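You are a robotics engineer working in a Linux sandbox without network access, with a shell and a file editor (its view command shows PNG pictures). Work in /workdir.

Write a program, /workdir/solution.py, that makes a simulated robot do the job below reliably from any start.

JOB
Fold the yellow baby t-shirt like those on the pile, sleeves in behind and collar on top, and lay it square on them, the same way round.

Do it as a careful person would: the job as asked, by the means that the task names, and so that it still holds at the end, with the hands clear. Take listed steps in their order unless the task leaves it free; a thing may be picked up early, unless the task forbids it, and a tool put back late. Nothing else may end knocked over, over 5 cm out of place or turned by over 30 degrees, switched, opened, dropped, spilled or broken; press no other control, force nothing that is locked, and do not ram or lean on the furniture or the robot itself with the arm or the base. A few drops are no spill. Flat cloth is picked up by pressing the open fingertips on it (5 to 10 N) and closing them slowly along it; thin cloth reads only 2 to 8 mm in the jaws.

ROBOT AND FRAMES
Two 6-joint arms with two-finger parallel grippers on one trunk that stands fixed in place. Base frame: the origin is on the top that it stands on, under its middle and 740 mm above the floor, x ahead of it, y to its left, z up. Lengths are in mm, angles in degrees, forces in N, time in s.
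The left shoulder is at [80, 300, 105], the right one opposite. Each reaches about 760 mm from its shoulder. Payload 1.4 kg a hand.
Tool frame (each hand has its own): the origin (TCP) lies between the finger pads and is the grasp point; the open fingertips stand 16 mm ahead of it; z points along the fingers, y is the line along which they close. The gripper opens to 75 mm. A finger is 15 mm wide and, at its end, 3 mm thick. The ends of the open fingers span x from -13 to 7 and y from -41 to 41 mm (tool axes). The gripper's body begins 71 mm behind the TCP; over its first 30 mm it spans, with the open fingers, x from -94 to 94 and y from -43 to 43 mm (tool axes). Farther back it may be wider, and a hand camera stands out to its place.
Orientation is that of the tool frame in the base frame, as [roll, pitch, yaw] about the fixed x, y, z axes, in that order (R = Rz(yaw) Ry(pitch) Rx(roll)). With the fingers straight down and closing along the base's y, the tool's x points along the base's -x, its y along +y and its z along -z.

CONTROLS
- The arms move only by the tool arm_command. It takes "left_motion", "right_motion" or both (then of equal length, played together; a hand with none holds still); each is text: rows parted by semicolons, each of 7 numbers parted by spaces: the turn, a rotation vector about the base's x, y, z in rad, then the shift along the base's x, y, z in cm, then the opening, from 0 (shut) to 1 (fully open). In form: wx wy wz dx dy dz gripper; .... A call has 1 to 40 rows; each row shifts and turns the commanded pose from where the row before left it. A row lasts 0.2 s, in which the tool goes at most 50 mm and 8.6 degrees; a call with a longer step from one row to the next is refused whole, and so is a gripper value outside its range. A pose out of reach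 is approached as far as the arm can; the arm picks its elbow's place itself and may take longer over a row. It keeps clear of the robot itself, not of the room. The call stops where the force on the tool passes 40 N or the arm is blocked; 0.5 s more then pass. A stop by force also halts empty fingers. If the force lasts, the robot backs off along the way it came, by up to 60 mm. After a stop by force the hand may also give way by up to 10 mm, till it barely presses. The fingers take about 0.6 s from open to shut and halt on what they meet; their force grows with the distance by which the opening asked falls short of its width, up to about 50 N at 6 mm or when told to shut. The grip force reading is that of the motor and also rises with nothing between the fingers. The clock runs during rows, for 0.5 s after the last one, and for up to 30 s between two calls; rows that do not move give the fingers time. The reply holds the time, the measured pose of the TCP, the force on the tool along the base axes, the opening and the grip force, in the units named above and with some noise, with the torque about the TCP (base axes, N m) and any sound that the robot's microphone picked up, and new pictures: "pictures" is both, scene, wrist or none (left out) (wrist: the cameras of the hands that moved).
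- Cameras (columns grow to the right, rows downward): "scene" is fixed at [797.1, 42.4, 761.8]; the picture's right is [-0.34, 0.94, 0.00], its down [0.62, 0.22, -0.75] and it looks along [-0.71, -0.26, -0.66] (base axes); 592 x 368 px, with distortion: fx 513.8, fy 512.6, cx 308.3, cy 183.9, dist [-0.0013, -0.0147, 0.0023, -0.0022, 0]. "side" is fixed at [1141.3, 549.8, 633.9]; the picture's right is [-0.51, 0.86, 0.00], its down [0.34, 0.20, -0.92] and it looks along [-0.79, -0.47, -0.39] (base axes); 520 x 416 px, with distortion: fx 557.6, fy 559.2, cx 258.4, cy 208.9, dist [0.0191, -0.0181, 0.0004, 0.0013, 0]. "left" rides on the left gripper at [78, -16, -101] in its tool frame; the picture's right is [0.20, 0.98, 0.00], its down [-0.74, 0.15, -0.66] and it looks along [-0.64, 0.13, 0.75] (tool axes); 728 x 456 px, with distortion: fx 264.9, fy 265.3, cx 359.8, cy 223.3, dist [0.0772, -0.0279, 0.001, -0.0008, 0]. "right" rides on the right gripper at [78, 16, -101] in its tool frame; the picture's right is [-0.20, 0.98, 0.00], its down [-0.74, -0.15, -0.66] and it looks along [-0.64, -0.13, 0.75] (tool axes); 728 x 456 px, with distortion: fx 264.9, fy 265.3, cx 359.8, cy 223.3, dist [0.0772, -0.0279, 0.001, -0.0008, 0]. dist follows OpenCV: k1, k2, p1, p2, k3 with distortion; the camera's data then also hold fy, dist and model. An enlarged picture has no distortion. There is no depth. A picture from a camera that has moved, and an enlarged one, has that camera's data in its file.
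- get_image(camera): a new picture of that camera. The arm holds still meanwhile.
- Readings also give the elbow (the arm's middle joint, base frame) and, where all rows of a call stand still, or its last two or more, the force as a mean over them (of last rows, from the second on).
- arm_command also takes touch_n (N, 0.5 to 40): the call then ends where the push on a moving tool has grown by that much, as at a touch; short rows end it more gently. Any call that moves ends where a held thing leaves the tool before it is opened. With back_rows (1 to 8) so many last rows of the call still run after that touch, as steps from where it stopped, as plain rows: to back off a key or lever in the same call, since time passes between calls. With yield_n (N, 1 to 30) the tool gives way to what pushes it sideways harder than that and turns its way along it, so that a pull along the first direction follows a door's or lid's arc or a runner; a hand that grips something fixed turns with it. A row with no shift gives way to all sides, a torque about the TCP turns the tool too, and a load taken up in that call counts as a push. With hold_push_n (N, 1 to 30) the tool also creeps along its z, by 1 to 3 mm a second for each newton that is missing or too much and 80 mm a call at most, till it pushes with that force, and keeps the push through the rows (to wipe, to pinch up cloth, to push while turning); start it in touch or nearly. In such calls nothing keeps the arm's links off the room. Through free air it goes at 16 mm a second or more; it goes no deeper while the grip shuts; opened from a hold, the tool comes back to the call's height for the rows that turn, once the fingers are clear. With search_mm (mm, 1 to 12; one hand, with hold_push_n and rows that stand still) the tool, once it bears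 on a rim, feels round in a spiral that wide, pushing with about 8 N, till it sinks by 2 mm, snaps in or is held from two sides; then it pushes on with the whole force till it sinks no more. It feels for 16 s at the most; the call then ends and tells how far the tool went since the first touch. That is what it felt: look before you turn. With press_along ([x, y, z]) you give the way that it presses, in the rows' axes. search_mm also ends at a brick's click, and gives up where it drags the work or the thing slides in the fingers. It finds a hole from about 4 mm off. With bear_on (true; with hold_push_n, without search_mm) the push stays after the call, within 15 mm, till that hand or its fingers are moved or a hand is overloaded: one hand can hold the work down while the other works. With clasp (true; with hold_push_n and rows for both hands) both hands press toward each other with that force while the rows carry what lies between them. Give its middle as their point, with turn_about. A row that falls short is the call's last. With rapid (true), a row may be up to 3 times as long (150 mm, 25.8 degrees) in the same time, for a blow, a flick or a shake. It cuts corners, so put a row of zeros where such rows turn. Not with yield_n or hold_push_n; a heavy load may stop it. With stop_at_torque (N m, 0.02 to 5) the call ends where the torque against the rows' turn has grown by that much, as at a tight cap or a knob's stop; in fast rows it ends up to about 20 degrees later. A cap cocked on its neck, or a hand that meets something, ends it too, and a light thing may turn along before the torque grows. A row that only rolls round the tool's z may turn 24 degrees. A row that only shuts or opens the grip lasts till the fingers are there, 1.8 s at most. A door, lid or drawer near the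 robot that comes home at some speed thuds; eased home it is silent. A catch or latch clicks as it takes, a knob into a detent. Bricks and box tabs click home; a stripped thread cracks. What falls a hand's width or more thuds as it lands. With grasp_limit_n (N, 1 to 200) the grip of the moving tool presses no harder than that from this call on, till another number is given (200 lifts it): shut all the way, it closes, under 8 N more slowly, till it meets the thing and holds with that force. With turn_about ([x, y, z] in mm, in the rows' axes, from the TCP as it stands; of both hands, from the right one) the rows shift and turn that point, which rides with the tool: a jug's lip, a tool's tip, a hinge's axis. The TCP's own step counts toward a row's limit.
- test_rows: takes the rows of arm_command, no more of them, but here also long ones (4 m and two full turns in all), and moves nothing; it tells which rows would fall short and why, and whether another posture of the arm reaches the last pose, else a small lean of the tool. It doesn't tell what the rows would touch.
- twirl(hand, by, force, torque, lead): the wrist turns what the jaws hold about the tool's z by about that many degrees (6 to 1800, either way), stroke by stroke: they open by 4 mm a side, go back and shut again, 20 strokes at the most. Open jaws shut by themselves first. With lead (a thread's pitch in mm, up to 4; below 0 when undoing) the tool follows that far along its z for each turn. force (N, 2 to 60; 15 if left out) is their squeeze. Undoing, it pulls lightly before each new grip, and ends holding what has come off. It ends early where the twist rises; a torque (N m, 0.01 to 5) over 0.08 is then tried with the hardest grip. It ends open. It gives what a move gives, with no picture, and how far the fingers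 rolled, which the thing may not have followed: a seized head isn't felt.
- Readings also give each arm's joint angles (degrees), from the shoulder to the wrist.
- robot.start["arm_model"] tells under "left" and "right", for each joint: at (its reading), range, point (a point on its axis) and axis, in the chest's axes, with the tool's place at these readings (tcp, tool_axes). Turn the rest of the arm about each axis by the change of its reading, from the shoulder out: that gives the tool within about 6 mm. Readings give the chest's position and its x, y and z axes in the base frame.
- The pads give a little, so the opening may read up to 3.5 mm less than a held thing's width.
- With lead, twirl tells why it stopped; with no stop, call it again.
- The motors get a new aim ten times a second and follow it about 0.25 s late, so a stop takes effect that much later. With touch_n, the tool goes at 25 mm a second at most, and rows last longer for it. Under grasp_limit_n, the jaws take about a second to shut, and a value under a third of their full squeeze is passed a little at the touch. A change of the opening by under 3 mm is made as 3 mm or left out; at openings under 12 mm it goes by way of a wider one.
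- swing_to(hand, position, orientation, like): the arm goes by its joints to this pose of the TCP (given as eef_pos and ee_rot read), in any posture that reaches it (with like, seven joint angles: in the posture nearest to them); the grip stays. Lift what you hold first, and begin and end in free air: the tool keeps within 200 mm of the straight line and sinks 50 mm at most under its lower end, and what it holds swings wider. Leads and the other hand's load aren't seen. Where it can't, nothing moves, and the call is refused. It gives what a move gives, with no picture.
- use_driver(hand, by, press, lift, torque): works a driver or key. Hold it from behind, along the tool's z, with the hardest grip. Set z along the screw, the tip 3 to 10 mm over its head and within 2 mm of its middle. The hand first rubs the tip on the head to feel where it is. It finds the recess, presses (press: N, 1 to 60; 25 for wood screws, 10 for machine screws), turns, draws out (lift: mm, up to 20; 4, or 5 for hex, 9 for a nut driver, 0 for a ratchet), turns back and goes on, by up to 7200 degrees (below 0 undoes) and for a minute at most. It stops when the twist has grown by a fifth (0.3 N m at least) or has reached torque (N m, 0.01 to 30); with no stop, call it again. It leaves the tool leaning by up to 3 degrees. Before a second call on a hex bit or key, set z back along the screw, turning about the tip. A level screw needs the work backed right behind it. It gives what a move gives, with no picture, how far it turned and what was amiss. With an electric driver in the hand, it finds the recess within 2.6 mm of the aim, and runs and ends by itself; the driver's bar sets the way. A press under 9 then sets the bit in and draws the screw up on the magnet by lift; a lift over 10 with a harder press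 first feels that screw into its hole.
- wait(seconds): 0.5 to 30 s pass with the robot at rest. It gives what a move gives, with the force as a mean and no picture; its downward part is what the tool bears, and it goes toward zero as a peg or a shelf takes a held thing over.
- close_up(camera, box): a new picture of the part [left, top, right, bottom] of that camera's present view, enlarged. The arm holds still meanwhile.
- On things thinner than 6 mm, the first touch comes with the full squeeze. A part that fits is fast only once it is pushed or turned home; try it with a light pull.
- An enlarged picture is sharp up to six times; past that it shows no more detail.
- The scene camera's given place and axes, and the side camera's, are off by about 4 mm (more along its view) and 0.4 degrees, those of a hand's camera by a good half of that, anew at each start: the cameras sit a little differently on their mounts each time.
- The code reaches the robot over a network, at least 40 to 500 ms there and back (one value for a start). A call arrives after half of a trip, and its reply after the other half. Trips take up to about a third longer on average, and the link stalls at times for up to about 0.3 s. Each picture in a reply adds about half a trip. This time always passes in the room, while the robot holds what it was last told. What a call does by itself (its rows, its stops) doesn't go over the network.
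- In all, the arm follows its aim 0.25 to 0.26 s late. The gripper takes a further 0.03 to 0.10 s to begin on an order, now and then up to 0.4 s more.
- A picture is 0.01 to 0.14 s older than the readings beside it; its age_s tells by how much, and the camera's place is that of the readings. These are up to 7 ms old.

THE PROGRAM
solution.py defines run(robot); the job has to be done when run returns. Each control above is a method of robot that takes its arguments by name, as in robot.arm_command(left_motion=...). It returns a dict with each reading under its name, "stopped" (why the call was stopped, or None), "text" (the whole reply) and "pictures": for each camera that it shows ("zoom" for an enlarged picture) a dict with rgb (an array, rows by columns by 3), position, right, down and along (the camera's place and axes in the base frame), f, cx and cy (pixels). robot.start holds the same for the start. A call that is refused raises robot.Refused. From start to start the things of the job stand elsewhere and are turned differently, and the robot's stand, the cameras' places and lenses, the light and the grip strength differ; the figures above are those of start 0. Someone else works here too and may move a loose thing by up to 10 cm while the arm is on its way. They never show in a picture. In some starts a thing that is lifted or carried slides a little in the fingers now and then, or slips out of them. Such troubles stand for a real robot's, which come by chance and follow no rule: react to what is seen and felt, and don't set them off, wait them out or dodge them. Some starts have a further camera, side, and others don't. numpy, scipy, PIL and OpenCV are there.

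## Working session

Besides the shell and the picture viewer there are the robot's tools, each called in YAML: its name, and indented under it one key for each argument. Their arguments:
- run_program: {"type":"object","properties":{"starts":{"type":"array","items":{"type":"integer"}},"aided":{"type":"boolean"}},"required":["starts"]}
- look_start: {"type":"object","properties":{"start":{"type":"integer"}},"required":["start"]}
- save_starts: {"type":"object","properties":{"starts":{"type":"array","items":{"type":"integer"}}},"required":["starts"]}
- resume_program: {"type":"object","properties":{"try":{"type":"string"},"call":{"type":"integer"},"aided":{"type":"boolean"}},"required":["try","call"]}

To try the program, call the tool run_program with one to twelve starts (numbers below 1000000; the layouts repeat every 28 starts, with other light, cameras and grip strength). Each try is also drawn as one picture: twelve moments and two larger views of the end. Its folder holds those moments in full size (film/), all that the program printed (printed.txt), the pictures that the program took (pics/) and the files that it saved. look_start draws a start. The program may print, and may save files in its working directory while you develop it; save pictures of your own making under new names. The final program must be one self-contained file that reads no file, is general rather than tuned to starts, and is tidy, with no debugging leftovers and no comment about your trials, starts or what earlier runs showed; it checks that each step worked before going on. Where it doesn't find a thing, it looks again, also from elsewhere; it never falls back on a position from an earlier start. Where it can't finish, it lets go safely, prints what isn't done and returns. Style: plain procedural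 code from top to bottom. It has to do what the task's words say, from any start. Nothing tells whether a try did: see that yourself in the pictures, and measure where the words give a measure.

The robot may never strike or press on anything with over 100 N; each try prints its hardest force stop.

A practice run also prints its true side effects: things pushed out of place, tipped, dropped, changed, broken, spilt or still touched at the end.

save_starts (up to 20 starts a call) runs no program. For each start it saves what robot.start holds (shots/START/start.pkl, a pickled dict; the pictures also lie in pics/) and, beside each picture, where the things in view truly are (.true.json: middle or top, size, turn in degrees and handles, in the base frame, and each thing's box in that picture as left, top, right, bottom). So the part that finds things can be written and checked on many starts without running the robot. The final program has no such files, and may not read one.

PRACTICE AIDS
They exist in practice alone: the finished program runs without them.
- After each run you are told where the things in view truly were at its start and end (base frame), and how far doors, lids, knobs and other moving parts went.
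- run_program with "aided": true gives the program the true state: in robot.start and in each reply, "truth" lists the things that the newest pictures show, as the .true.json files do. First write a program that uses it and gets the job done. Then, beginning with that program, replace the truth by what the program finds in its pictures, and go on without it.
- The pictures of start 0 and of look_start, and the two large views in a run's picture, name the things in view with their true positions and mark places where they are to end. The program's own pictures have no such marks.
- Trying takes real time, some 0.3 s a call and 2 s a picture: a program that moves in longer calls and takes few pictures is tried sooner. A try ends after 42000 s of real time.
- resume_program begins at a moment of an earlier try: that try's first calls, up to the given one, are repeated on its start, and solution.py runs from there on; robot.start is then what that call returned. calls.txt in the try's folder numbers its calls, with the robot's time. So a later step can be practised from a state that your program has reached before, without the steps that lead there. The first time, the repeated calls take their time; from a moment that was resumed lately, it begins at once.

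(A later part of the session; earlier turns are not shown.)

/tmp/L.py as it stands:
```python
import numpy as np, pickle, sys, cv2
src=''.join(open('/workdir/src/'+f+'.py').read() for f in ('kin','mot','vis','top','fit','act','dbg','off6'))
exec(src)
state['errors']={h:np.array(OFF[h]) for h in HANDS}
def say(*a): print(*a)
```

```bash
cd /workdir; cat src/fold.py
```

```text
# ---------------------------------------------------------------- looking

SURVEY = {"left": np.array([-27.0, 7.0, 33.0, 88.0, -30.0, -105.0]),
          "right": np.array([-6.0, -9.0, 63.0, 88.0, 52.0, 88.0])}
ASIDE = {"left": np.array([27.0, -32.0, 73.0, 92.0, -24.0, -105.0]),
         "right": np.array([-27.0, -19.0, 62.0, 92.0, -36.0, -105.0])}


def find_table():
    """Notes the table's grey in each hand's camera, and how far ahead it ends."""
    cameras = views_from(SURVEY)
    state["edge"] = min(map(table_edge, cameras))
    state["farthest"] += 150.0 * (state["edge"] < FARTHEST)
    state["grey"] = {camera["hand"]: camera["grey"] for camera in cameras}
    say("EDGE", list(map(table_edge, cameras)))


def find_things(height=8.0):
    """Notes where the pile and the basket stand; gives the cameras that have looked, and the shirt's cells."""
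    for further in ([], [PARKED], [PARKED]):
        cameras, found = [], []
        for postures in (*further, ASIDE, SURVEY):
            views = views_from(postures) + ([look("scene")] if postures is PARKED else [])
            found += [(length(pile[0][0] - view["position"][:2]), pile) for view, pile in zip(views, map(pile_in, views)) if pile]
            cameras = views + cameras
        if found:
            state["pile"], state["pile size"] = min(found, key=lambda sight: sight[0])[1]
            say("  pile", state["pile"][0], heading(state["pile"][1][0]), state["pile size"])
        mask = shirt_mask(cameras, height)
        keep_cameras(cameras)
        if "pile" in state and mask.sum() > 6000:
            pile = box(state["pile"], *np.outer(state["pile size"] - 30.0, (-0.5, 0.5)))
            state["clear"] = np.minimum(distance_to(pile) - 15.0, distance_to(np.any(list(map(basket_cells, cameras[2:4])), 0))).clip(0.0)
            return cameras, mask
    raise Failed("the yellow t-shirt is not to be seen" if "pile" in state else "the pile of folded shirts is not to be seen")


def lane(half):
    """The y about which something of this half width lies clear of pile and basket, and in reach of both hands."""
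    taken = points_of(state["clear"] < 1.0)[:, 1]
    return np.clip(np.min(taken[taken > 0.0], initial=300.0) - 25.0 - half, -140.0, -50.0)


# ---------------------------------------------------------------- spreading the shirt out

def laying(spots, inwards, wide, apart, hang, end, line, run, **grip):
    """Lifts the shirt till it hangs, turns the spots' line, and draws it down over the length run to the frame end."""
    middle = np.mean(spots, 0)
    turn = wrap(line - heading(spots[0] - spots[-1])) * (len(spots) - 1)
    hub = out_of(end, (np.clip(into(end, middle)[0], 130.0, 200.0), 0.0))
    close, low = length(spots[0] - spots[-1]), min(hang, run - 20.0)
    way = [(0.85 * middle + 0.15 * hub, 80.0, 0.0, close, 0.0), ((middle + hub) / 2, 0.85 * hang, 0.4, close, 0.0),
           (hub, hang + 30.0, 1.0, close, 0.0), (hub, hang + 30.0, 1.0, wide, 0.0)]
    way += [(out_of(end, (u, 0.0)), z, 1.0, apart, tilt) for u, z, tilt in (
        (run, hang + 15.0, 0.0), (0.75 * run, low - 40.0, 0.0), (40.0, 25.0, 10.0), (0.0, 14.0, 15.0))]
    return action(spots, inwards, [[stop(xy + gap / 2 * toward(heading(spot - middle) + share * turn), z, share * turn, tilt * end[1][0])
                                    for xy, z, share, gap, tilt in way] for spot in spots], BRUSH_OFF, **grip)


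def aside():
    """Where a lay across the table ends, clear of the pile."""
    return frame_at((min(state["edge"] - 135.0, 310.0), lane(0.0) + 50.0), -90.0)


def spreadings(corners, edge, run, apart=None):
    """Ways to lay the shirt across the table by one corner, or toward the robot by two that are held that far apart."""
    spots, inwards = [point + (26.0 if edge else 14.0) * inward for point, inward, _ in corners], [inward for _, inward, _ in corners]
    if len(corners) == 1:
        ways = [(0.0, 0.0, 385.0, aside(), 0.0, run)]
    else:
        wide, spans = (apart, (apart, 0.88 * apart, 0.75 * apart)) if apart else (410.0, (330.0,))
        lines = sorted((90.0, -90.0), key=lambda line: abs(wrap(line - heading(spots[0] - spots[1]))))
        ways = [(wide, gap, 250.0 if wide > 300.0 else 290.0, frame_at((x, lane(gap / 2 + 40.0)), 0.0), line, 520.0 - x)
                for gap in spans for x in (190.0, 205.0, 230.0) for line in lines]
    return (laying(spots, inwards, *way, slack=45.0 if edge else 90.0, thick=28.0, edge=edge) for way in ways)


def lay(plan, mask, layings):
    """Lays the shirt by the plan. Two hands first draw it taut and go on by the layings for that span, which is returned."""
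    span, pair = 0.0, len(plan["jobs"]) == 2
    if not grab(plan, mask):
        return span
    if pair and carry(plan, 0, 3):
        move(paths_of(plan, stops_of(plan, 3, 4)), speed=8.0, touch_n=6.0)
        left, right = (p + axes @ FINGERTIPS for p, axes in map(pose, HANDS))
        span = length(left - right)
        say("  span", round(span))
        plan = replanned(plan, layings(0.96 * span))
    if plan:
        finish(plan, 4 * pair)
        state["held"] = [job["end"] for job in plan["jobs"].values()]
    else:
        let_go(HANDS)
    return span


def spread(mask):
    """Opens the shirt out: by two corners if they lie far apart, else by the one that hung lowest the last time."""
    middle = points_of(mask)[distance_to(~mask)[mask].argmax()]
    held = state["held"] or [middle]
    corners = corners_of(mask & box(frame_at((0, 0), 0), (0, state["edge"]), (-900, 900)))
    corners = [corner for corner in corners if state["clear"][cell(corner[0])] > 15.0 and not floor_at(middle)]

    def farthest_from(places):
        return sorted(corners, key=lambda corner: 0.8 * max(corner[2], 70.0) - length(corner[0] - places).min())

    least = 240.0 if mask.sum() > 50000 else state["least"]
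    pairs = [(first, second) for first in farthest_from(held)[:2] for second in farthest_from([first[0]])
             if length(first[0] - held).min() > 70.0 and length(first[0] - second[0]) > least]
    choices = itertools.product((430.0, 250.0), pairs + list(zip(farthest_from(held))), (True, False))
    for run, chosen, edge in (*choices, (250.0, [(middle, toward(0.0), 180.0)], False)):
        plan = first_plan(spreadings(chosen, edge, run))
        if plan:
            break
    else:
        raise Failed("the shirt is out of reach")
    say("SPREAD", [(c[0].round(), round(c[2])) for c in chosen], round(length(chosen[0][0] - chosen[-1][0])), edge, run)
    state["least"] = min(state["least"] - 20.0, 335.0) if len(chosen) == 1 else np.inf
    state["held"] = [point for point, _, _ in chosen]
    if lay(plan, mask, partial(spreadings, chosen, edge, run)) > 320.0:
        state["least"] = 200.0


def folding_place(sleeve):
    """Where the hem is to lie for the shirt to be on the table, with this much room for its left sleeve, and near the robot's middle."""
    x = np.clip(state["edge"] - 315.0, 120.0, 170.0)
    outline = [(u, min(sleeve, HALF_WIDTH + 25.0)) for u in (0.0, 60.0, 120.0)] + [(u, sleeve) for u in (200.0, 250.0, 300.0)]
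    free = [y for y in range(-135, -19, 5) if state["clear"][cell(np.add(outline, (x, y)))].min() > 15.0]
    return frame_at((x, max(free, default=-135.0)), 0.0)


def hem_layings(spots, hem, end, runs, apart=None):
    """Ways to lay the shirt by the corners of its hem, held that far apart, to the frame end."""
    return (laying(spots, [hem[1][0]] * 2, apart or 220.0, apart or 204.0, 303.0, end, heading(end[1][1]), run, slack=45.0) for run in runs)


def lay_by_hem(mask, hem, face_up):
    """Lays the shirt face down at the folding place or, where that needs too great a turn, part of the way round.

    Tells whether it was laid at the folding place.
    """
    spots = []
    for side in SIDES[::-1] if face_up else SIDES:
        v = side * (edge_at(mask, hem, 24.0, side) - 24.0)
        spots.append(out_of(hem, (extent(mask, hem, 0, v)[0] + 22.0, v)))
    x, y = folding_place(200.0)[0]
    direct = partial(hem_layings, spots, hem, frame_at((max(x + 25.0, 158.0), min(y, -45.0)), 0.0), (368.0, 340.0))
    for layings in (direct, partial(hem_layings, spots, hem, aside(), (340.0, 290.0, 240.0, 190.0))):
        plan = first_plan(layings())
        if plan:
            say("HEM", hem[0], round(heading(hem[1][0])), "up" * int(face_up), "direct" if layings is direct else "turn", round(length(spots[0] - spots[1])))
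            lay(plan, mask, layings)
            return layings is direct
    spread(mask)
    return False


def flat_frame(mask, hem):
    """The frame of the shirt if it lies flat with its sleeves out and its collar ahead, else None."""
    rows = np.array([30.0, 70.0, 110.0, 150.0])
    edges = np.array([extent(mask, hem, 1, u) for u in rows])
    slope, start = np.polyfit(rows, edges.mean(1), 1)
    frame = frame_at(out_of(hem, (0.0, start + 30.0 * slope)), heading(hem[1][0]) + np.degrees(slope) / 2)
    ends = [out_of(frame, (extent(mask, frame, 0, v)[1], v)) for v in (-85.0, -42.0, 0.0, 42.0, 85.0)]
    short = [(u - into(frame, end)[0]) * (end[0] < state["edge"] - 12.0) for u, end in zip((304, 325, 315, 325, 304), ends)]
    sleeves = [(side * into(frame, points_of(mask))[:, 1]).max() for side in SIDES]
    say("  flat?", frame[0], round(heading(frame[1][0])), "widths", np.ptp(edges, axis=1), "short", np.array(short), "sleeves", np.array(sleeves))
    flat = np.ptp(edges, axis=1).min() > 2 * HALF_WIDTH - 12.0 and max(short) < 22.0 and min(sleeves) > 144.0
    return frame if flat and abs(heading(frame[1][0])) < 30.0 else None


def flatten():
    """Works on the shirt till it lies flat and face down; gives its cells and its frame."""
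    lays_left, state["held"] = 0, []
    while True:
        cameras, mask = find_things()
        hem = hem_in(mask, state["held"])
        face_up = hem and is_face_up(cameras, mask, hem)
        frame = hem and not face_up and flat_frame(mask, hem)
        if frame:
            return mask, frame
        if hem and lays_left > 0:
            lays_left -= 1 + 2 * lay_by_hem(mask, hem, face_up)
        else:
            spread(mask)
            lays_left = 7


# ---------------------------------------------------------------- folding and stacking

PACKET = np.array([184.0, 146.0])  # the length and width to which the shirt is folded
STACKED = np.array([171.0, 158.0])  # and those that it then takes, like the shirts of the pile
ROWS = {"body": np.array([20.0, 60.0, 100.0]), "sleeve": np.array([150.0, 195.0, 240.0, 280.0])}


def edges_of(mask, frame, side, parts=ROWS):
    return np.array([edge_at(mask, frame, u, side) for part in parts for u in ROWS[part]])


def followed(before, frame, side):
    """The shirt's cells and frame after a step that has left its hem and this side's edge as they were."""
    after, rows = find_things(9.0)[1], np.linspace(30.0, 170.0, 6)
    now = frame[0] + points_of(after).mean(0) - points_of(before).mean(0), frame[1]
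    for _ in range(3):
        ahead = np.percentile(into(now, points_of(after))[:, 0], 2) - np.percentile(into(frame, points_of(before))[:, 0], 2)
        slope, start = np.polyfit(rows, [side * (edge_at(after, now, u + ahead, side) - edge_at(before, frame, u, side)) for u in rows], 1)
        now = frame_at(out_of(now, (ahead, start)), heading(now[1][0]) + np.degrees(slope))
    say("  edges", now[0], round(heading(now[1][0]), 1), edges_of(after, now, 1.0), edges_of(after, now, -1.0))
    return after, now


def placed(mask, frame, sleeve):
    """Slides the shirt to its folding place unless it lies near enough; gives its cells and frame."""
    for attempt in range(2):
        place, spots = folding_place(sleeve), [(70.0, -65.0), (235.0, -30.0)]
        (x, y), turn = frame[0] - place[0], heading(frame[1][0])
        if max(frame[0][0] - 125.0, x + 8.0) > 0.0 and x < 15.0 and min(-50.0 - place[0][1], -20.0) < y < 12.0 and abs(turn) < 7.0:
            break
        say("SLIDE", place[0])
        slide(mask, out_of(frame, spots), out_of(place, spots) - 6.0 * unit((x, y)))
        mask, frame = followed(mask, frame, -1.0)
    return mask, frame


def side_folds(mask, frame, side, parts, pull=0.0):
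    """Ways to turn these parts of one side onto the back, the sleeve farther by pull."""
    rows, out = np.arange(172.0, 300.0, 8.0), side * frame[1][1]
    edges = np.array([edge_at(mask, frame, u, side) for u in rows])
    cuff = min(np.average(rows, weights=np.maximum(edges - edges.max() + 30.0, 0.0)) + 14.0, 256.0)
    for low, opening in itertools.product((40.0, 60.0), (44.0, 32.0)):
        spots, ways = [], []
        for u, slant, mirror, raised in ({"body": (low, 0.0, 159.0, 0.0), "sleeve": (cuff, 0.14, 186.0 - pull, 6.0)}[part] for part in parts):
            start = edge_at(mask, frame, u, side) - 22.0
            end = mirror - start
            arch = [(start - 12, 22, 0), (start - 24, 36, 0), ((start - 24 + end) / 2, 38 + 0.15 * (start - end), 0),
                    (end - 3, 41 + raised, 5), (end - 9, 31 + raised, 25), (end, 16 + raised, 35)]
            spots.append(out_of(frame, (u, side * start)))
            ways.append([stop(out_of(frame, (u + slant * (v - start), side * v)), z, 0.0, tilt * out) for v, z, tilt in arch])
        yield action(spots, [-out, -out], ways, LIFT_OFF, opening, slack=30.0)


def fold_side(mask, frame, side, parts):
    """Turns these parts of one side onto the back, drawing the sleeve on till the shoulder is seen to be narrow enough."""
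    plan = first_plan(side_folds(mask, frame, side, parts), 90.0)
    if not plan:
        parts = parts[-1:]
        plan = first_plan(side_folds(mask, frame, side, parts))
    say("SIDE", side, plan and [(h, parts[j["number"]]) for h, j in plan["jobs"].items()])
    if not plan or not grab(plan, mask):
        return
    hand, pull = max(plan["jobs"], key=lambda hand: plan["jobs"][hand]["number"]), 0.0
    for attempt in range(3 if carry(plan, 0, 4) and "sleeve" in parts else 0):
        camera = look(hand)
        cloth = largest(cloth_in(camera, 22.0)[0])
        excess = np.mean([edge_at(cloth, frame, u, side) for u in (220.0, 245.0, 270.0)]) - PACKET[1] / 2 - 5.0 if cloth.any() else 0.0
        keep_views("held", [camera, look(OTHER[hand])], frame=frame, side=side, before=np.packbits(mask), pull=pull)
        say("  held excess", excess, [round(edge_at(cloth, frame, u, side)) for u in (195.0, 220.0, 245.0, 270.0)], "pull", pull)
        if excess < 5.0 or attempt == 2:
            break
        pull += min(1.7 * excess, 30.0)
        plan = replanned(plan, side_folds(mask, frame, side, parts, pull)) or plan
        move(paths_of(plan, stops_of(plan, 3, 4)))
    finish(plan, 4)


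def half_folds(mask, frame):
    """Ways to turn the hem of the narrowed shirt over onto its shoulders."""
    hem, chest = extent(mask, frame, 1, 28.0), extent(mask, frame, 1, 250.0)
    collar = np.clip(into(frame, points_of(mask))[:, 0].max(), SHIRT_LENGTH - 15.0, SHIRT_LENGTH + 3.0)
    for inset in (24.0, 17.0, 11.0):
        spots, ways = [], []
        for v in hem + [inset, -inset]:
            start = extent(mask, frame, 0, v)[0] + 24.0
            end = 2 * (collar - PACKET[0]) - 22.0 - start
            spots.append(out_of(frame, (start, v)))
            arch = [(0.02, 0.2, 0.0), (0.14, 0.4, 0.0), (0.5, 0.47, 5.0), (0.78, 0.39, 15.0), (0.94, 0.26, 25.0), (1.0, 0.14, 35.0)]
            ways.append([stop(out_of(frame, (start + share * (end - start), v + share * (chest - hem).mean())),
                              rise * (end - start), 0.0, -tilt * frame[1][0]) for share, rise, tilt in arch])
        yield action(spots, [frame[1][0]] * 2, ways, LIFT_OFF, opening=48.0, slack=35.0, thick=18.0)


def fold(mask, frame):
    """Folds the flat shirt into a packet that lies face down; gives its cells and frame, or None if a fold went wrong."""
    for side in SIDES:
        for attempt in range(3):
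            parts = [part for part, most in (("body", 100.0), ("sleeve", 128.0)) if edges_of(mask, frame, side, [part]).max() > most]
            if not parts:
                break
            if len(parts) == 2:
                mask, frame = placed(mask, frame, edges_of(mask, frame, 1.0).max() + 35.0 * (side > 0))
            fold_side(mask, frame, side, parts)
            mask, frame = followed(mask, frame, -side)
        if np.abs(edges_of(mask, frame, side) - PACKET[1] / 2).max() > 22.0:
            return None
    for attempt in range(3):
        slope, start = np.polyfit(np.concatenate(list(ROWS.values())), (edges_of(mask, frame, 1.0) - edges_of(mask, frame, -1.0)) / 2, 1)
        frame = frame_at(out_of(frame, (0.0, start)), heading(frame[1][0]) + np.degrees(slope))
        plan = first_plan(half_folds(mask, frame))
        say("HALF", into(frame, points_of(mask))[:, 0].max())
        if plan and grab(plan, mask):
            finish(plan)
            return find_things(18.0)[1], frame
        mask, frame = followed(mask, frame, 1.0)
    return None


def packet_in(mask, way):
    """The frame in the middle of a packet's closed end that points about this way, its length and width, and how well it fills them."""
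    middle, _, turn = cv2.minAreaRect(points_of(mask).astype(np.float32))
    frame = frame_at(middle, turn + 90.0 * np.round(wrap(way - turn) / 90.0))
    frame = fitted_box(2.0 * mask - 1.0, np.sqrt(12.0) * into(frame, points_of(mask)).std(0), frame)
    size = np.ptp(np.percentile(into(frame, points_of(mask)), [0.2, 99.8], axis=0), axis=0)
    return (out_of(frame, (extent(mask, frame, 0, 0.0)[0], 0.0)), frame[1]), size, mask.sum() / size.prod()


def turnings(mask, packet, long, goal, over):
    """Ways to lift a packet by the corners of its closed end and to lay it, turned over or not, with its collar ahead in goal."""
    turn = wrap(heading(goal[1][0]) - heading(packet[1][0]) + 180.0 * over)
    corners = extent(mask, packet, 1, 35.0) + [24.0, -24.0]
    spots = out_of(packet, [(extent(mask, packet, 0, v)[0] + 32.0, v) for v in corners])
    floor = floor_at(goal[0])
    for hover in (110.0, 95.0, 80.0, 65.0, 50.0, 35.0):
        end = 28.0 + hover / 9.0 - long / 2
        way = [(out_of(packet, (u, corners.mean())), floor_at(spots[0]) + z, 0.0, 0.0) for u, z in ((35.0, 100.0), (70.0, long + 15.0))]
        way += [(out_of(goal, (a, 0.0)), floor + z, turn, tilt) for a, z, tilt in (
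            (hover - 45.0, long - 5.0, 0.0), (hover - 8.0, 125.0, 10.0), (hover, 90.0, 15.0),
            (0.65 * hover + 0.35 * end, 88.0, 25.0), (0.25 * hover + 0.75 * end, 62.0, 30.0), (end, 24.0, 40.0))]
        ways = [[stop(xy + v * toward(heading(packet[1][1]) + turned), z, turned, tilt * goal[1][0]) for xy, z, turned, tilt in way]
                for v in corners - corners.mean()]
        yield action(spots, [packet[1][0]] * 2, ways, SLIP_OFF, opening=56.0, slack=8.0, thick=30.0)


def haulings(packet, long, goal):
    """Ways for one hand to draw a packet by its closed end, like a trailer, round a bow and then straight up onto the pile."""
    shares, tongue = np.linspace(0.0, 1.0, 13), 100.0
    for straight in (230.0, 200.0, 170.0):
        tails = [out_of(packet, (32.0 + tongue, 0.0)), out_of(goal, (straight, 0.0))]
        bow = CubicHermiteSpline([0.0, 1.0], tails, -length(tails[1] - tails[0]) * np.array([packet[1][0], goal[1][0]]))
        places = bow(shares) + tongue * unit(bow(shares, 1))
        turns = np.unwrap(wrap(heading(-bow(shares, 1)) - heading(packet[1][0])), period=360.0)
        heights = np.interp(length(places - goal[0]), (170.0, 260.0), (PILE_HEIGHT + 45.0, 35.0))
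        way = [*map(stop, places, heights, turns)] + [stop(out_of(goal, (a - long / 2, 0.0)), PILE_HEIGHT + z, turns[-1], tilt * goal[1][0])
                                                      for a, z, tilt in ((80.0, 42.0, 15.0), (34.0, 26.0, 30.0))]
        yield action(places[:1], [packet[1][0]], [way], SLIP_OFF, opening=56.0, slack=8.0, thick=30.0)


def pile_has_moved():
    """Looks at what shows of the pile, and notes its new place if that differs."""
    views = [pile_cells(look(name)) for name in ("scene", *HANDS)]
    votes = sum(weight * (2.0 * found - seen) for weight, (found, seen) in zip((0.3, 1.0, 1.0), views))
    pile = fitted_box(votes, state["pile size"], state["pile"], 15.0)
    say("  pile now", pile[0], heading(pile[1][0]), [int(found.sum()) for found, _ in views])
    moved = length(pile[0] - state["pile"][0]) > 15.0
    if moved:
        state["pile"] = pile
    return moved


def stack(mask, frame):
    """Brings the packet, which lies face down, onto the pile; tells whether it ends there neat and square, with its collar on top."""
    packet, size, fill = packet_in(mask, heading(frame[1][0]))
    long, face_down = max(size[0], SHIRT_LENGTH - 4.0 - into(frame, packet[0])[0]), True
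    for attempt in range(6):
        say("PACKET", packet[0], heading(packet[1][0]), size, long, fill)
        if fill < 0.8 or np.abs(size - (PACKET + STACKED) / 2).max() > 32.0:
            return False
        plan = direct = first_plan(turnings(mask, packet, long, state["pile"], face_down))
        if not plan and face_down:
            plan = first_plan(turnings(mask, packet, long, frame_at((300.0, lane(110.0)), 165.0), True))
        elif not plan:
            plan = first_plan(haulings(packet, long, state["pile"]))
        if not plan:
            say("NO STACK PLAN")
            return False
        way, place = heading(packet[1][0]), packet[0]
        if grab(plan, mask):
            if direct and carry(plan, 0, 3) and pile_has_moved():
                plan = replanned(plan, turnings(mask, packet, long, state["pile"], face_down)) or plan
                move(paths_of(plan, stops_of(plan, 2, 3)[-1:]))
            finish(plan, 3 * bool(direct))
            job = next(iter(plan["jobs"].values()))
            way, place, face_down = way + job["stops"][-1, 3] + 180.0 * face_down, job["end"], False
        floor = floor_at(place + 50.0 * toward(way))
        cameras, mask = find_things(floor + 18.0)
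        packet, size, fill = packet_in(mask, way)
        if not face_down:
            long = size[0]
            collar, clear = collar_in(cameras, mask, floor + 25.0, [heading(packet[1][0])])
            edges = np.percentile(into(state["pile"], points_of(mask)), [0.2, 99.8], axis=0)
            askew = wrap(heading(packet[1][0]) - heading(state["pile"][1][0]))
            say("RESULT", edges.T.ravel(), "turn", askew, size, fill, "collar", into(packet, collar[0]), clear)
            keep(None, mask)
            zoom(at(points_of(mask).mean(0), floor + 10), 200)
            if clear < CLEAR_COLLAR or abs(into(packet, collar[0])[1]) > 22.0:
                return False
            if fill > 0.85 and abs(askew) < 9.0 and np.abs(edges - np.outer((-0.5, 0.5), STACKED)).max() < 18.0:
                return True
    return False
```

```bash
cd /workdir; cat src/e30.py src/res.py; cat tools/ed.py tools/lg.sh tools/lab.sh tools/mkres.py; ls tools; ls; nproc; free -g
```

```text
P = dict(depth=16.0, end=60.0, low=32.0, opening=40.0, mirror=212.0, far_hand=True,
         arch=lambda s, e: [(s - 10, 20, 5), (s - 20, 29, 20), ((s - 20 + e) / 2, 32, 35), (e - 2, 30, 42), (e - 3, 23, 48), (e, 16, 50)])
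SIDE_OFF = (0.0, 0.0, 1.0, 14.0), (2.0, 2.0, 1.0, 20.0), (14.0, 12.0, 1.0, 22.0), (30.0, 55.0, 0.7, 26.0)

def side_folds(mask, frame, side, parts, pull=0.0):
    rows, out = np.arange(172.0, 300.0, 8.0), side * frame[1][1]
    edges = np.array([edge_at(mask, frame, u, side) for u in rows])
    cuff = min(np.average(rows, weights=np.maximum(edges - edges.max() + 30.0, 0.0)) + 14.0, 256.0)
    for low in (P['low'], P['low'] + 20.0):
        near, far = edge_at(mask, frame, low, side) - P['depth'], edge_at(mask, frame, cuff, side) - 20.0
        end = P['mirror'] - pull - far
        arches = {"body": (low, near, 0.0, P['arch'](near, P['end'])),
                  "sleeve": (cuff, far, 0.14, [(far - 12, 22, 0), (far - 24, 34, 0), ((far - 24 + end) / 2, 32 + 0.15 * (far - end), 0), (end, 38, 10), (end - 4, 30, 25), (end - 2, 22, 35)])}
        spots, ways = [], []
        for u, start, slant, arch in map(arches.get, parts):
            spots.append(out_of(frame, (u, side * start)))
            ways.append([stop(out_of(frame, (u + slant * (v - start), side * v)), z, 0.0, tilt * out) for v, z, tilt in arch])
        yield action(spots, [-out, -out], ways, SIDE_OFF, P['opening'], slack=30.0)

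plain_plan = first_plan
def forced(hands):
    def f(actions, most=np.inf):
        for jobs in actions:
            plans = [p for p in (planned(dict(zip(hands, jobs)), s) for s in itertools.product(SIDES, repeat=len(jobs))) if p]
            if plans: return min(plans, key=lambda p: p['cost'])
    return f

def run(robot):
    global first_plan
    resume(robot); cameras, mask = find_things(); frame = flat_frame(mask, hem_in(mask, []))
    for side in SIDES:
        if side < 0:
            first_plan = plain_plan
            place = folding_place(80.0); spots = [(u, edge_at(mask, frame, u, 1.0) - 20.0) for u in (55.0, 235.0)]
            slide(mask, out_of(frame, spots), out_of(place, spots)); mask, frame = followed(mask, frame, -1.0)
        first_plan = forced(HANDS[::-1] if (side > 0) == P['far_hand'] else HANDS)
        fold_side(mask, frame, side, ['body', 'sleeve']); mask, frame = followed(mask, frame, -side)
    keep(None, mask); zoom(at(points_of(mask).mean(0), 10), 260)

def resume(robot):
    begin(robot); note(robot.start)
    state['errors'] = {h: np.array(e) for h, e in {'left': [-0.48, 0.167, -0.072, 2.658, 1.765, -0.782, 10.699, -0.068, -5.303, 0.023, 0.01, 0.023, 2.937, -1.786, -2.993], 'right': [0.142, 0.706, 0.336, -1.159, -0.568, -0.825, -2.48, 0.875, -1.697, -0.336, -0.113, -0.011, 4.862, 0.885, -6.399]}.items()}
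    state['grey'] = {h: np.array(e) for h, e in {'right': [131.0, 128.0, 121.0], 'left': [123.0, 119.0, 111.0]}.items()}
    state.update(edge=498.0, farthest=725.0, pile=frame_at([282.79442786103385, 179.8474381502768], -174.14500214535263)); state['pile size'] = np.array([162.5677432653904, 152.0656952212691])
import os; os.chdir('/workdir')
def sub(f,*pairs):
    s=open('src/'+f).read()
    for a,b in zip(pairs[::2],pairs[1::2]):
        assert s.count(a)==1,(f,a,s.count(a)); s=s.replace(a,b)
    open('src/'+f,'w').write(s)
def cut(f,a,b,new):
    s=open('src/'+f).read(); i=s.index(a); j=s.index(b,i) if b else len(s); open('src/'+f,'w').write(s[:i]+new+s[j:])
#!/bin/bash
for r in "$@"; do for d in /workdir/runs/$r; do echo "== $(basename $d)"; grep -v '^KEPT\|^CAL\|^WHY\|^  gone\|^calibrated\|held True' $d/log.txt | grep -v '^  t[0-9][^!]*$' | grep -v 'changed by as much' | sed 's/ \[\[\[.*//; s/array//g' | cut -c1-${W:-200}; done; done
#!/bin/bash
cd /workdir; r=$(ls runs | tail -1)
grep -A1 'PUSH\|^[A-JL-Z]\|edges\|held e' runs/$r/log.txt | grep -v '^--\|KEPT\|w0.0/[34]. *$' | sed 's/ real[0-9]*//; s/F\[[^]]*\] //g; s/\.\([] ]\)/\1/g; s/  */ /g' | cut -c1-170
R=195 Z=10 python3 tools/fv.py 5 0.95 $r/top; python3 tools/mont.py view/b.png 3 600 runs/$r/pics/*zoom*.png; python3 tools/cat2.py
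# mkres.py RUN/topNN : writes src/res.py with the state of that moment, for resumed experiments
exec(open('/workdir/tools/L.py').read())
D=load(sys.argv[1]); s=D['state']
open('/workdir/src/res.py','w').write('''
def resume(robot):
    begin(robot); note(robot.start)
    state['errors'] = {h: np.array(e) for h, e in %r.items()}
    state['grey'] = {h: np.array(e) for h, e in %r.items()}
    state.update(edge=%r, farthest=%r, pile=frame_at(%r, %r)); state['pile size'] = np.array(%r)
'''%({h:e.round(3).tolist() for h,e in s['errors'].items()},{c['hand']:c['grey'].tolist() for c in D['cameras']},float(s['edge']),float(s['farthest']),s['pile'][0].tolist(),float(heading(s['pile'][1][0])),s['pile size'].tolist()))
L.py
b.py
cal.py
cam.py
cat2.py
ed.py
errors.json
feas.py
ff.py
fitcol.py
fv.py
grip.py
hh.py
hv.py
lab.sh
last.sh
lg.sh
m0.py
m1.py
manh.py
mkres.py
mock.py
mont.py
piles.json
sv.py
var.py
__pycache__
build.sh
old
pics
runs
shots
solution.py
src
start0
tools
view
2
               total        used        free      shared  buff/cache   available
Mem:               3           0           3           0           0           3
Swap:              0           0           0
```

```bash
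cd /workdir; ls runs | tail -15; grep -v '^WHY' runs/060*/log.txt | sed 's/ real[0-9]*//; s/F\[[^]]*\] //g; s/\.\([] ]\)/\1/g; s/  */ /g' | cut -c1-190; cat tools/L.py; cat tools/mock.py; cat tools/feas.py
```

```text
057_start1
058_start1
059_start1
059_start11
059_start12
059_start14
059_start2
059_start22
059_start26
059_start3
059_start4
059_start5
059_start7
059_start9
060_start22
 t168.5 n18 l [312 308 370] lag[ 2 -7 -1] w0.0/44 | r [ 220 -542 407] lag[ 1 4 -3] w0.0/40 
 t173.5 n18 l [359 15 433] lag[ 1 -3 -1] w0.0/44 | r [ 347 -167 387] lag[4 7 2] w0.0/39 
 pile [283 180] -173.81 [163 153]
 flat? [ 171 -103] 4 widths [251 251 252 253] short [ -0 -0 -0 -0 -13] sleeves [175 158]
SIDE 1.0 [('right', 'body'), ('left', 'sleeve')]
KEPT top01_fold_side t 173.5 area 88318 cost 26 [[[178, -226, 10], [162, 19, 9], [406, 53, 1], [403, -218, 1]], [503, -75, 2], 35]
 t181.8 n26 l [404 78 77] lag[2 1 0] w40.0/0 | r [194 25 77] lag[ 4 2 -1] w40.0/0 
 gone [0 6] 208 225
 t183.4 n2 r [197 26 28] lag[ 2 2 -2] w40.0/0 | l [402 81 29] lag[ 3 -2 -3] w40.0/0 
 t184.7 n2 r [198 28 4] lag[ 1 1 -3] w40.0/0 | l [405 78 5] lag[ 3 -1 -3] w40.0/0 
 t187.0 n8 r [203 15 -2] lag[-5 -3 -5] w2.2/58 | l [407 64 -2] lag[ 3 -4 -5] w4.4/11 PUSH 
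 t189.6 n8 r [201 -46 29] lag[-2 3 3] w1.9/58 | l [402 -23 41] lag[0 2 0] w4.4/10 
 held excess 9.9 [85, 106, 107, 51] pull 0.0
 t191.8 n1 r [198 -43 30] lag[1 0 2] w1.9/58 | l [402 -38 41] lag[-1 0 0] w4.4/10 
 held excess -3.41 [78, 93, 93, 37] pull 16.82
 t194.2 n3 r [197 -45 13] lag[2 4 5] w1.9/58 | l [397 -43 25] lag[3 3 1] w4.1/11 
 t195.8 n4 r [207 -55 92] lag[ -6 -15 -11] w25.9/0 | l [400 -66 78] lag[ 2 -3 6] w26.3/0 
 held True
 t199.1 n12 l [310 303 365] lag[ 3 -2 3] w0.0/41 | r [ 226 -537 405] lag[-5 -1 -1] w0.0/44 
 t204.0 n18 l [362 13 431] lag[-2 0 1] w0.0/41 | r [ 350 -160 387] lag[0 0 2] w0.0/43 
 pile [283 179] -173.83 [163 153]
 edges [ 166 -107] 4.8 [84 84 84 84 80 78 76] [127 125 125 126 127 154 145]
KEPT top02_slide t 204.0 area 70512 cost 1 [[[177, -230, 10], [164, -53, 15], [402, -29, 9], [403, -218, 1]], [499, -71, 2], 39]
 t210.7 n20 l [398 -29 77] lag[-2 -1 -2] w0.0/42 | r [214 -39 79] lag[ 1 0 -3] w0.0/45 
 gone [0 3] 23 23
 t212.4 n2 r [213 -45 28] lag[ 3 6 -3] w0.0/44 | l [391 -26 26] lag[ 5 -4 -1] w0.0/42 
 t213.3 n1 r [213 -44 3] lag[ 2 5 -2] w0.0/44 | l [391 -27 3] lag[ 4 -2 -2] w0.0/42 
 t216.2 n10 r [224 36 -1] lag[ 1 7 -5] w0.0/44 | l [403 28 1] lag[ 2 9 -5] w0.0/41 PUSH 
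 t217.6 n3 l [407 25 74] lag[-4 3 2] w0.0/42 | r [228 40 72] lag[-3 -4 2] w0.0/44 
 t222.2 n19 l [314 301 370] lag[ 0 0 -2] w0.0/42 | r [ 221 -534 404] lag[ 1 -4 0] w0.0/44 
 t227.1 n18 l [359 15 428] lag[ 1 -2 4] w0.0/42 | r [ 351 -163 387] lag[0 3 2] w0.0/44 
 pile [283 180] -174.11 [163 152]
 edges [171 -27] -3.4 [87 89 88 87 83 82 80] [127 125 125 125 142 173 160]
SIDE -1.0 [('left', 'body'), ('right', 'sleeve')]
KEPT top03_fold_side t 227.1 area 72635 cost 20 [[[163, -150, 10], [177, 26, 15], [416, 19, 9], [401, -211, 4]], [502, -34, 2], 32]
 t234.6 n26 l [ 200 -159 81] lag[-3 0 -4] w40.0/0 | r [ 416 -210 81] lag[ 3 0 -2] w40.0/0 
 gone [-3 0] 170 170
 t236.2 n2 l [ 198 -160 27] lag[-1 1 -1] w40.0/0 | r [ 413 -212 30] lag[ 6 2 -2] w40.0/0 
 t237.4 n2 l [ 195 -151 1] lag[ 2 -6 2] w40.0/0 | r [ 420 -210 6] lag[ 3 1 -2] w40.0/0 
 t240.3 n8 l [ 197 -143 -1] lag[-1 2 -5] w2.2/58 | r [ 429 -195 -3] lag[-6 3 -5] w4.4/9 PUSH 
 t242.7 n8 l [197 -79 24] lag[ 3 -7 8] w2.2/58 | r [ 414 -103 42] lag[-3 -2 -1] w4.1/8 
 held excess 11.63 [78, 88, 92, 89] pull 0.0
 t245.2 n2 l [194 -87 30] lag[6 0 2] w2.2/57 | r [409 -90 40] lag[0 4 1] w4.1/8 
 held excess -16.19 [73, 75, 74, 36] pull 19.76
 t247.3 n2 l [194 -82 9] lag[ 6 -6 8] w1.9/57 | r [413 -78 24] lag[-4 -5 1] w4.1/9 
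 t248.9 n4 l [200 -74 89] lag[ 2 14 -9] w26.3/0 | r [416 -55 79] lag[-5 1 4] w25.5/0 
 held True
 t254.4 n23 l [315 303 367] lag[-1 -1 1] w0.0/42 | r [ 221 -538 401] lag[0 0 3] w0.0/44 
 t259.3 n18 l [356 13 428] lag[4 0 4] w0.0/42 | r [ 349 -163 385] lag[1 2 4] w0.0/44 
 pile [283 180] -173.95 [163 152]
 edges [165 -43] 0.3 [87 88 87 87 83 79 75] [69 67 68 69 70 77 81]
KEPT top04_end t 259.3 area 51153 cost None [[[165, -64, 16], [168, 14, 16], [411, 17, 9], [398, -88, 36]], [496, -39, 2], 47]
import numpy as np, pickle, sys, cv2, glob, json, os
exec(''.join(open('/workdir/src/'+f+'.py').read() for f in ('kin','mot','vis','top','fit','act','fold','dbg','off6')))
state['errors']={h:np.array(OFF[h]) for h in HANDS}
state.update(edge=485., farthest=725., least=300., pile=frame_at((291,194),182), held=[], grey={}, clear=np.full(CELLS,999.)); state['pile size']=np.array([160.,150])
def say(*a): print(*[round(float(x), 2) if isinstance(x, (float, np.floating)) else x for x in a])
def load(name):
    D=pickle.load(open(glob.glob('/workdir/runs/'+name+'*.pkl')[0],'rb')); state.update(D.get('state',{})); state['cameras']=D['cameras']; [c.setdefault('hidden',own_hand_mask(c)) for c in D['cameras']]
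    if 'taken' in D: state['clear']=distance_to(np.unpackbits(D['taken']).reshape(CELLS)>0)
    return D
def montage(T,n,out='a'):
    T=list(T)
    while len(T)%n: T.append(0*T[0])
    cv2.imwrite('/workdir/view/%s.png'%out,np.vstack([np.hstack(T[i:i+n]) for i in range(0,len(T),n)])[:,:,::-1])
"""Kinematic stand-in for the robot, to catch code errors and bad poses."""
import sys, pickle, os, runpy, numpy as np, cv2
sys.path.insert(0,'/workdir/tools'); sys.path.insert(0,'/workdir/src')
import kin, cam as C
from scipy.spatial.transform import Rotation as Rot
R=[(0,122),(195,122),(195,162),(250,190),(295,103),(325,43),(315,0)]
SHIRT=np.array(R+[(u,-v) for u,v in R[::-1]],float)
def clipv(P,lo,hi): return np.c_[P[:,0],np.clip(P[:,1],lo,hi)]
X0,YC=[float(v) for v in os.environ.get('PLACE','160,-56').split(',')]
F=np.array([X0,YC]); D=np.array([0,0])
SCENES=[np.array([(200,-300),(400,-250),(350,-100),(220,-150.)]),np.c_[390-np.minimum(SHIRT[:,0],230),SHIRT[:,1]-130],np.c_[290+SHIRT[:,1],15-np.minimum(SHIRT[:,0],200)],SHIRT+F,clipv(SHIRT,-200,75)+F+D,clipv(SHIRT,-73,73)+F+D,np.c_[np.maximum(SHIRT[:,0],167),clipv(SHIRT,-77,77)[:,1]]+F+D]
class Mock:
    class Refused(Exception): pass
    def __init__(s,n,poly=None):
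        s.start=pickle.load(open(f'/workdir/shots/{n}/start.pkl','rb')); s.t=0; s.held=0; s.rng=np.random.default_rng(n)
        s.p={h:np.array(s.start[h+'_eef_pos']) for h in kin.HANDS}; s.R={h:Rot.from_euler('xyz',s.start[h+'_ee_rot'],degrees=True).as_matrix() for h in kin.HANDS}
        s.p0=dict(s.p); s.R0=dict(s.R); s.w={h:75. for h in kin.HANDS}; s.place(); s.calls=0; s.scene=int(os.environ.get('SCENE',0)); s.holding=False
        import json,glob
        s.pile=[t for f in glob.glob(f'/workdir/shots/{n}/pics/*.true.json') for t in json.load(open(f))['things'] if t['name'].startswith('folded') and t['centre'][2]>20]
    def place(s):
        a=s.rng.normal(0,12); s.M=kin.rot('z',a)[:2,:2]; s.o=np.array([150,-130])+s.rng.normal(0,10,2)
    def truth(s):
        w=lambda p:(list(s.M@np.array(p,float)+s.o)+[2.])
        return [dict(name='baby t-shirt',own_corners=[[*SCENES[min(s.scene,len(SCENES)-1)][i],2.] for i in (0,-1,3,-4)],neck=w((320,0)),centre=w((160,0)),lies_open=0.7,top_z=10)]+s.pile[:1]
    def pic(s,name):
        c=dict(s.start['pictures'][name])
        if name in s.p:
            T=s.R[name]@s.R0[name].T; c['position']=s.p[name]+T@(c['position']-s.p0[name])
            for k in('right','down','along'): c[k]=T@c[k]
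        H,W=c['rgb'].shape[:2]; im=np.full((H,W,3),(130,126,118),np.uint8)
        def fill(P,z,col):
            P=np.concatenate([np.linspace(a,b,12) for a,b in zip(P,np.roll(P,-1,0))]); uv=C.project(c,np.c_[P,np.full(len(P),z)]); uv=uv[uv[:,0]>-5e3]
            if len(uv)>2: cv2.fillPoly(im,[uv.astype(np.int32)],col)
        for t in s.pile[:1]: fill(np.array([(-74,-80),(74,-80),(74,80),(-74,80)])@kin.rot('z',t['yaw'])[:2,:2].T+t['centre'][:2],40,(145,158,128))
        for t in s.pile[:1]: fill(np.array([(-20,40),(20,40),(20,46),(-20,46)])@kin.rot('z',t['yaw'])[:2,:2].T+t['centre'][:2],40,(95,104,84))
        fill(SCENES[min(s.scene,len(SCENES)-1)],5,(190,150,70)); c['rgb']=im; return c
    def reply(s,pics=()):
        r=dict(stopped=None,text='',time_s=s.t,pictures={n:s.pic(n) for n in pics},truth=s.truth())
        for h in s.p: r.update({h+'_eef_pos':list(s.p[h]),h+'_ee_rot':list(Rot.from_matrix(s.R[h]).as_euler('xyz',degrees=True)),h+'_width':s.w[h],h+'_wrist_force':[0,0,0],h+'_grip_force':10})
        return r
    def arm_command(s,left_motion=None,right_motion=None,pictures='none',rapid=False,**kw):
        M={h:np.array([[float(v) for v in r.split()] for r in m.split(';')]) for h,m in(('left',left_motion),('right',right_motion)) if m}
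        n={len(m) for m in M.values()}; assert len(n)==1 and max(n)<=40; n=max(n); k=3 if rapid else 1; s.calls+=1; st=None; warn={}
        for i in range(n):
            for h,m in M.items():
                r=m[i]; assert np.linalg.norm(r[3:6])<=5*k+1e-3 and np.linalg.norm(r[:3])<=0.1501*k and 0<=r[6]<=1,(h,r)
                s.p[h]=s.p[h]+r[3:6]*10; s.R[h]=Rot.from_rotvec(r[:3]).as_matrix()@s.R[h]; s.w[h]=max(r[6]*75,4.0*s.holding)
                q,mg=G['joints_for'](h,*G['offset'](h,s.p[h],s.R[h],1))
                mg=mg.min()
                if mg<-1.5: warn[h,'joint']=(i,q.round(),round(mg),s.p[h].round())
                rm=G['room_for'](h,*G['offset'](h,s.p[h],s.R[h],1))[0].min()
                if rm<min(mg,0)-1: warn[h,'self']=(i,round(rm*2+10),s.p[h].round())
                b=G['arm_balls'](h,q)
                if (b[0][17:,2]-b[1][17:]).min()<0: warn[h,'table']=(i,s.p[h].round())
            g=G['gaps'](*[G['arm_balls'](h,G['joints_for'](h,s.p[h],s.R[h])[0]) for h in s.p]).min()
            if g<5: warn['arms']=(i,round(g),s.p['left'].round(),s.p['right'].round())
        if 'hold_push_n' in kw:
            s.scene+=1; s.holding=True
            for h in M: s.w[h]=4.0
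        if s.holding: s.held+=n*0.2+0.7
        if min(s.w[h] for h in M)>10: s.holding=False
        for k,v in warn.items(): print('WARN call',s.calls,k,v)
        s.t+=n*0.2+0.7
        r=s.reply({'none':[],'wrist':list(M),'scene':['scene'],'both':['scene']+list(M)}[pictures]); r['stopped']=st; return r
    def get_image(s,camera): return dict(pictures={camera:s.pic(camera)},text='',stopped=None,truth=s.truth())
    def close_up(s,camera,box):
        c=s.pic(camera); l,t,r,b=box; k=c['rgb'].shape[1]/(r-l); c['rgb']=cv2.resize(c['rgb'][int(t):int(b),int(l):int(r)],None,fx=k,fy=k)
        c['f']*=k; c['cx']=(c['cx']-l)*k; c['cy']=(c['cy']-t)*k; c.pop('fy'); c.pop('dist'); return dict(pictures={'zoom':c},text='',stopped=None)
    def wait(s,seconds): s.t+=seconds; return s.reply()
if __name__=='__main__':
    os.makedirs('/tmp/mock',exist_ok=True); os.chdir('/tmp/mock'); os.system('rm -f /tmp/mock/*')
    G={}; exec(open('/workdir/solution.py').read(),G); G['OFF']={h:np.zeros(15) for h in kin.HANDS}; G['calibrate']=lambda:True
    for n in sys.argv[1:]:
        m=Mock(int(n)); G['run'](m); print('mock',n,'t',round(m.t),'held',round(m.held),'calls',m.calls)
exec(open('/workdir/tools/L.py').read())
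import time
R=[(0,122),(195,122),(195,162),(250,190),(295,103),(325,43),(315,0)]
SHIRT=np.array(R+[(u,-v) for u,v in R[::-1]],float)
def poly(frame,P): return cv2.fillPoly(np.zeros(CELLS,np.uint8),[np.round(out_of(frame,P)-CORNER)[:,::-1].astype(np.int32)],1)>0
def clipv(P,lo,hi): return np.c_[P[:,0],np.clip(P[:,1],lo,hi)]
PILES=[p for p in json.load(open('/workdir/tools/piles.json')) if len(p)>1]
def setup(p):
    state['pile']=frame_at(p[1:3],p[3]+90); state['pile size']=np.array([166.,152]); state['edge']=p[1]+200 if p[2]>0 else FARTHEST; state['farthest']=FARTHEST+150*(p[2]>0)
    state['clear']=(distance_to(box(state['pile'],(-65,65),(-60,60)))-15).clip(0)
    if p[2]<0: state['clear']=np.minimum(state['clear'],distance_to(box(frame_at((421,227),8),(-105,105),(-120,120))))
state['errors']={h:np.zeros(15) for h in HANDS}
```

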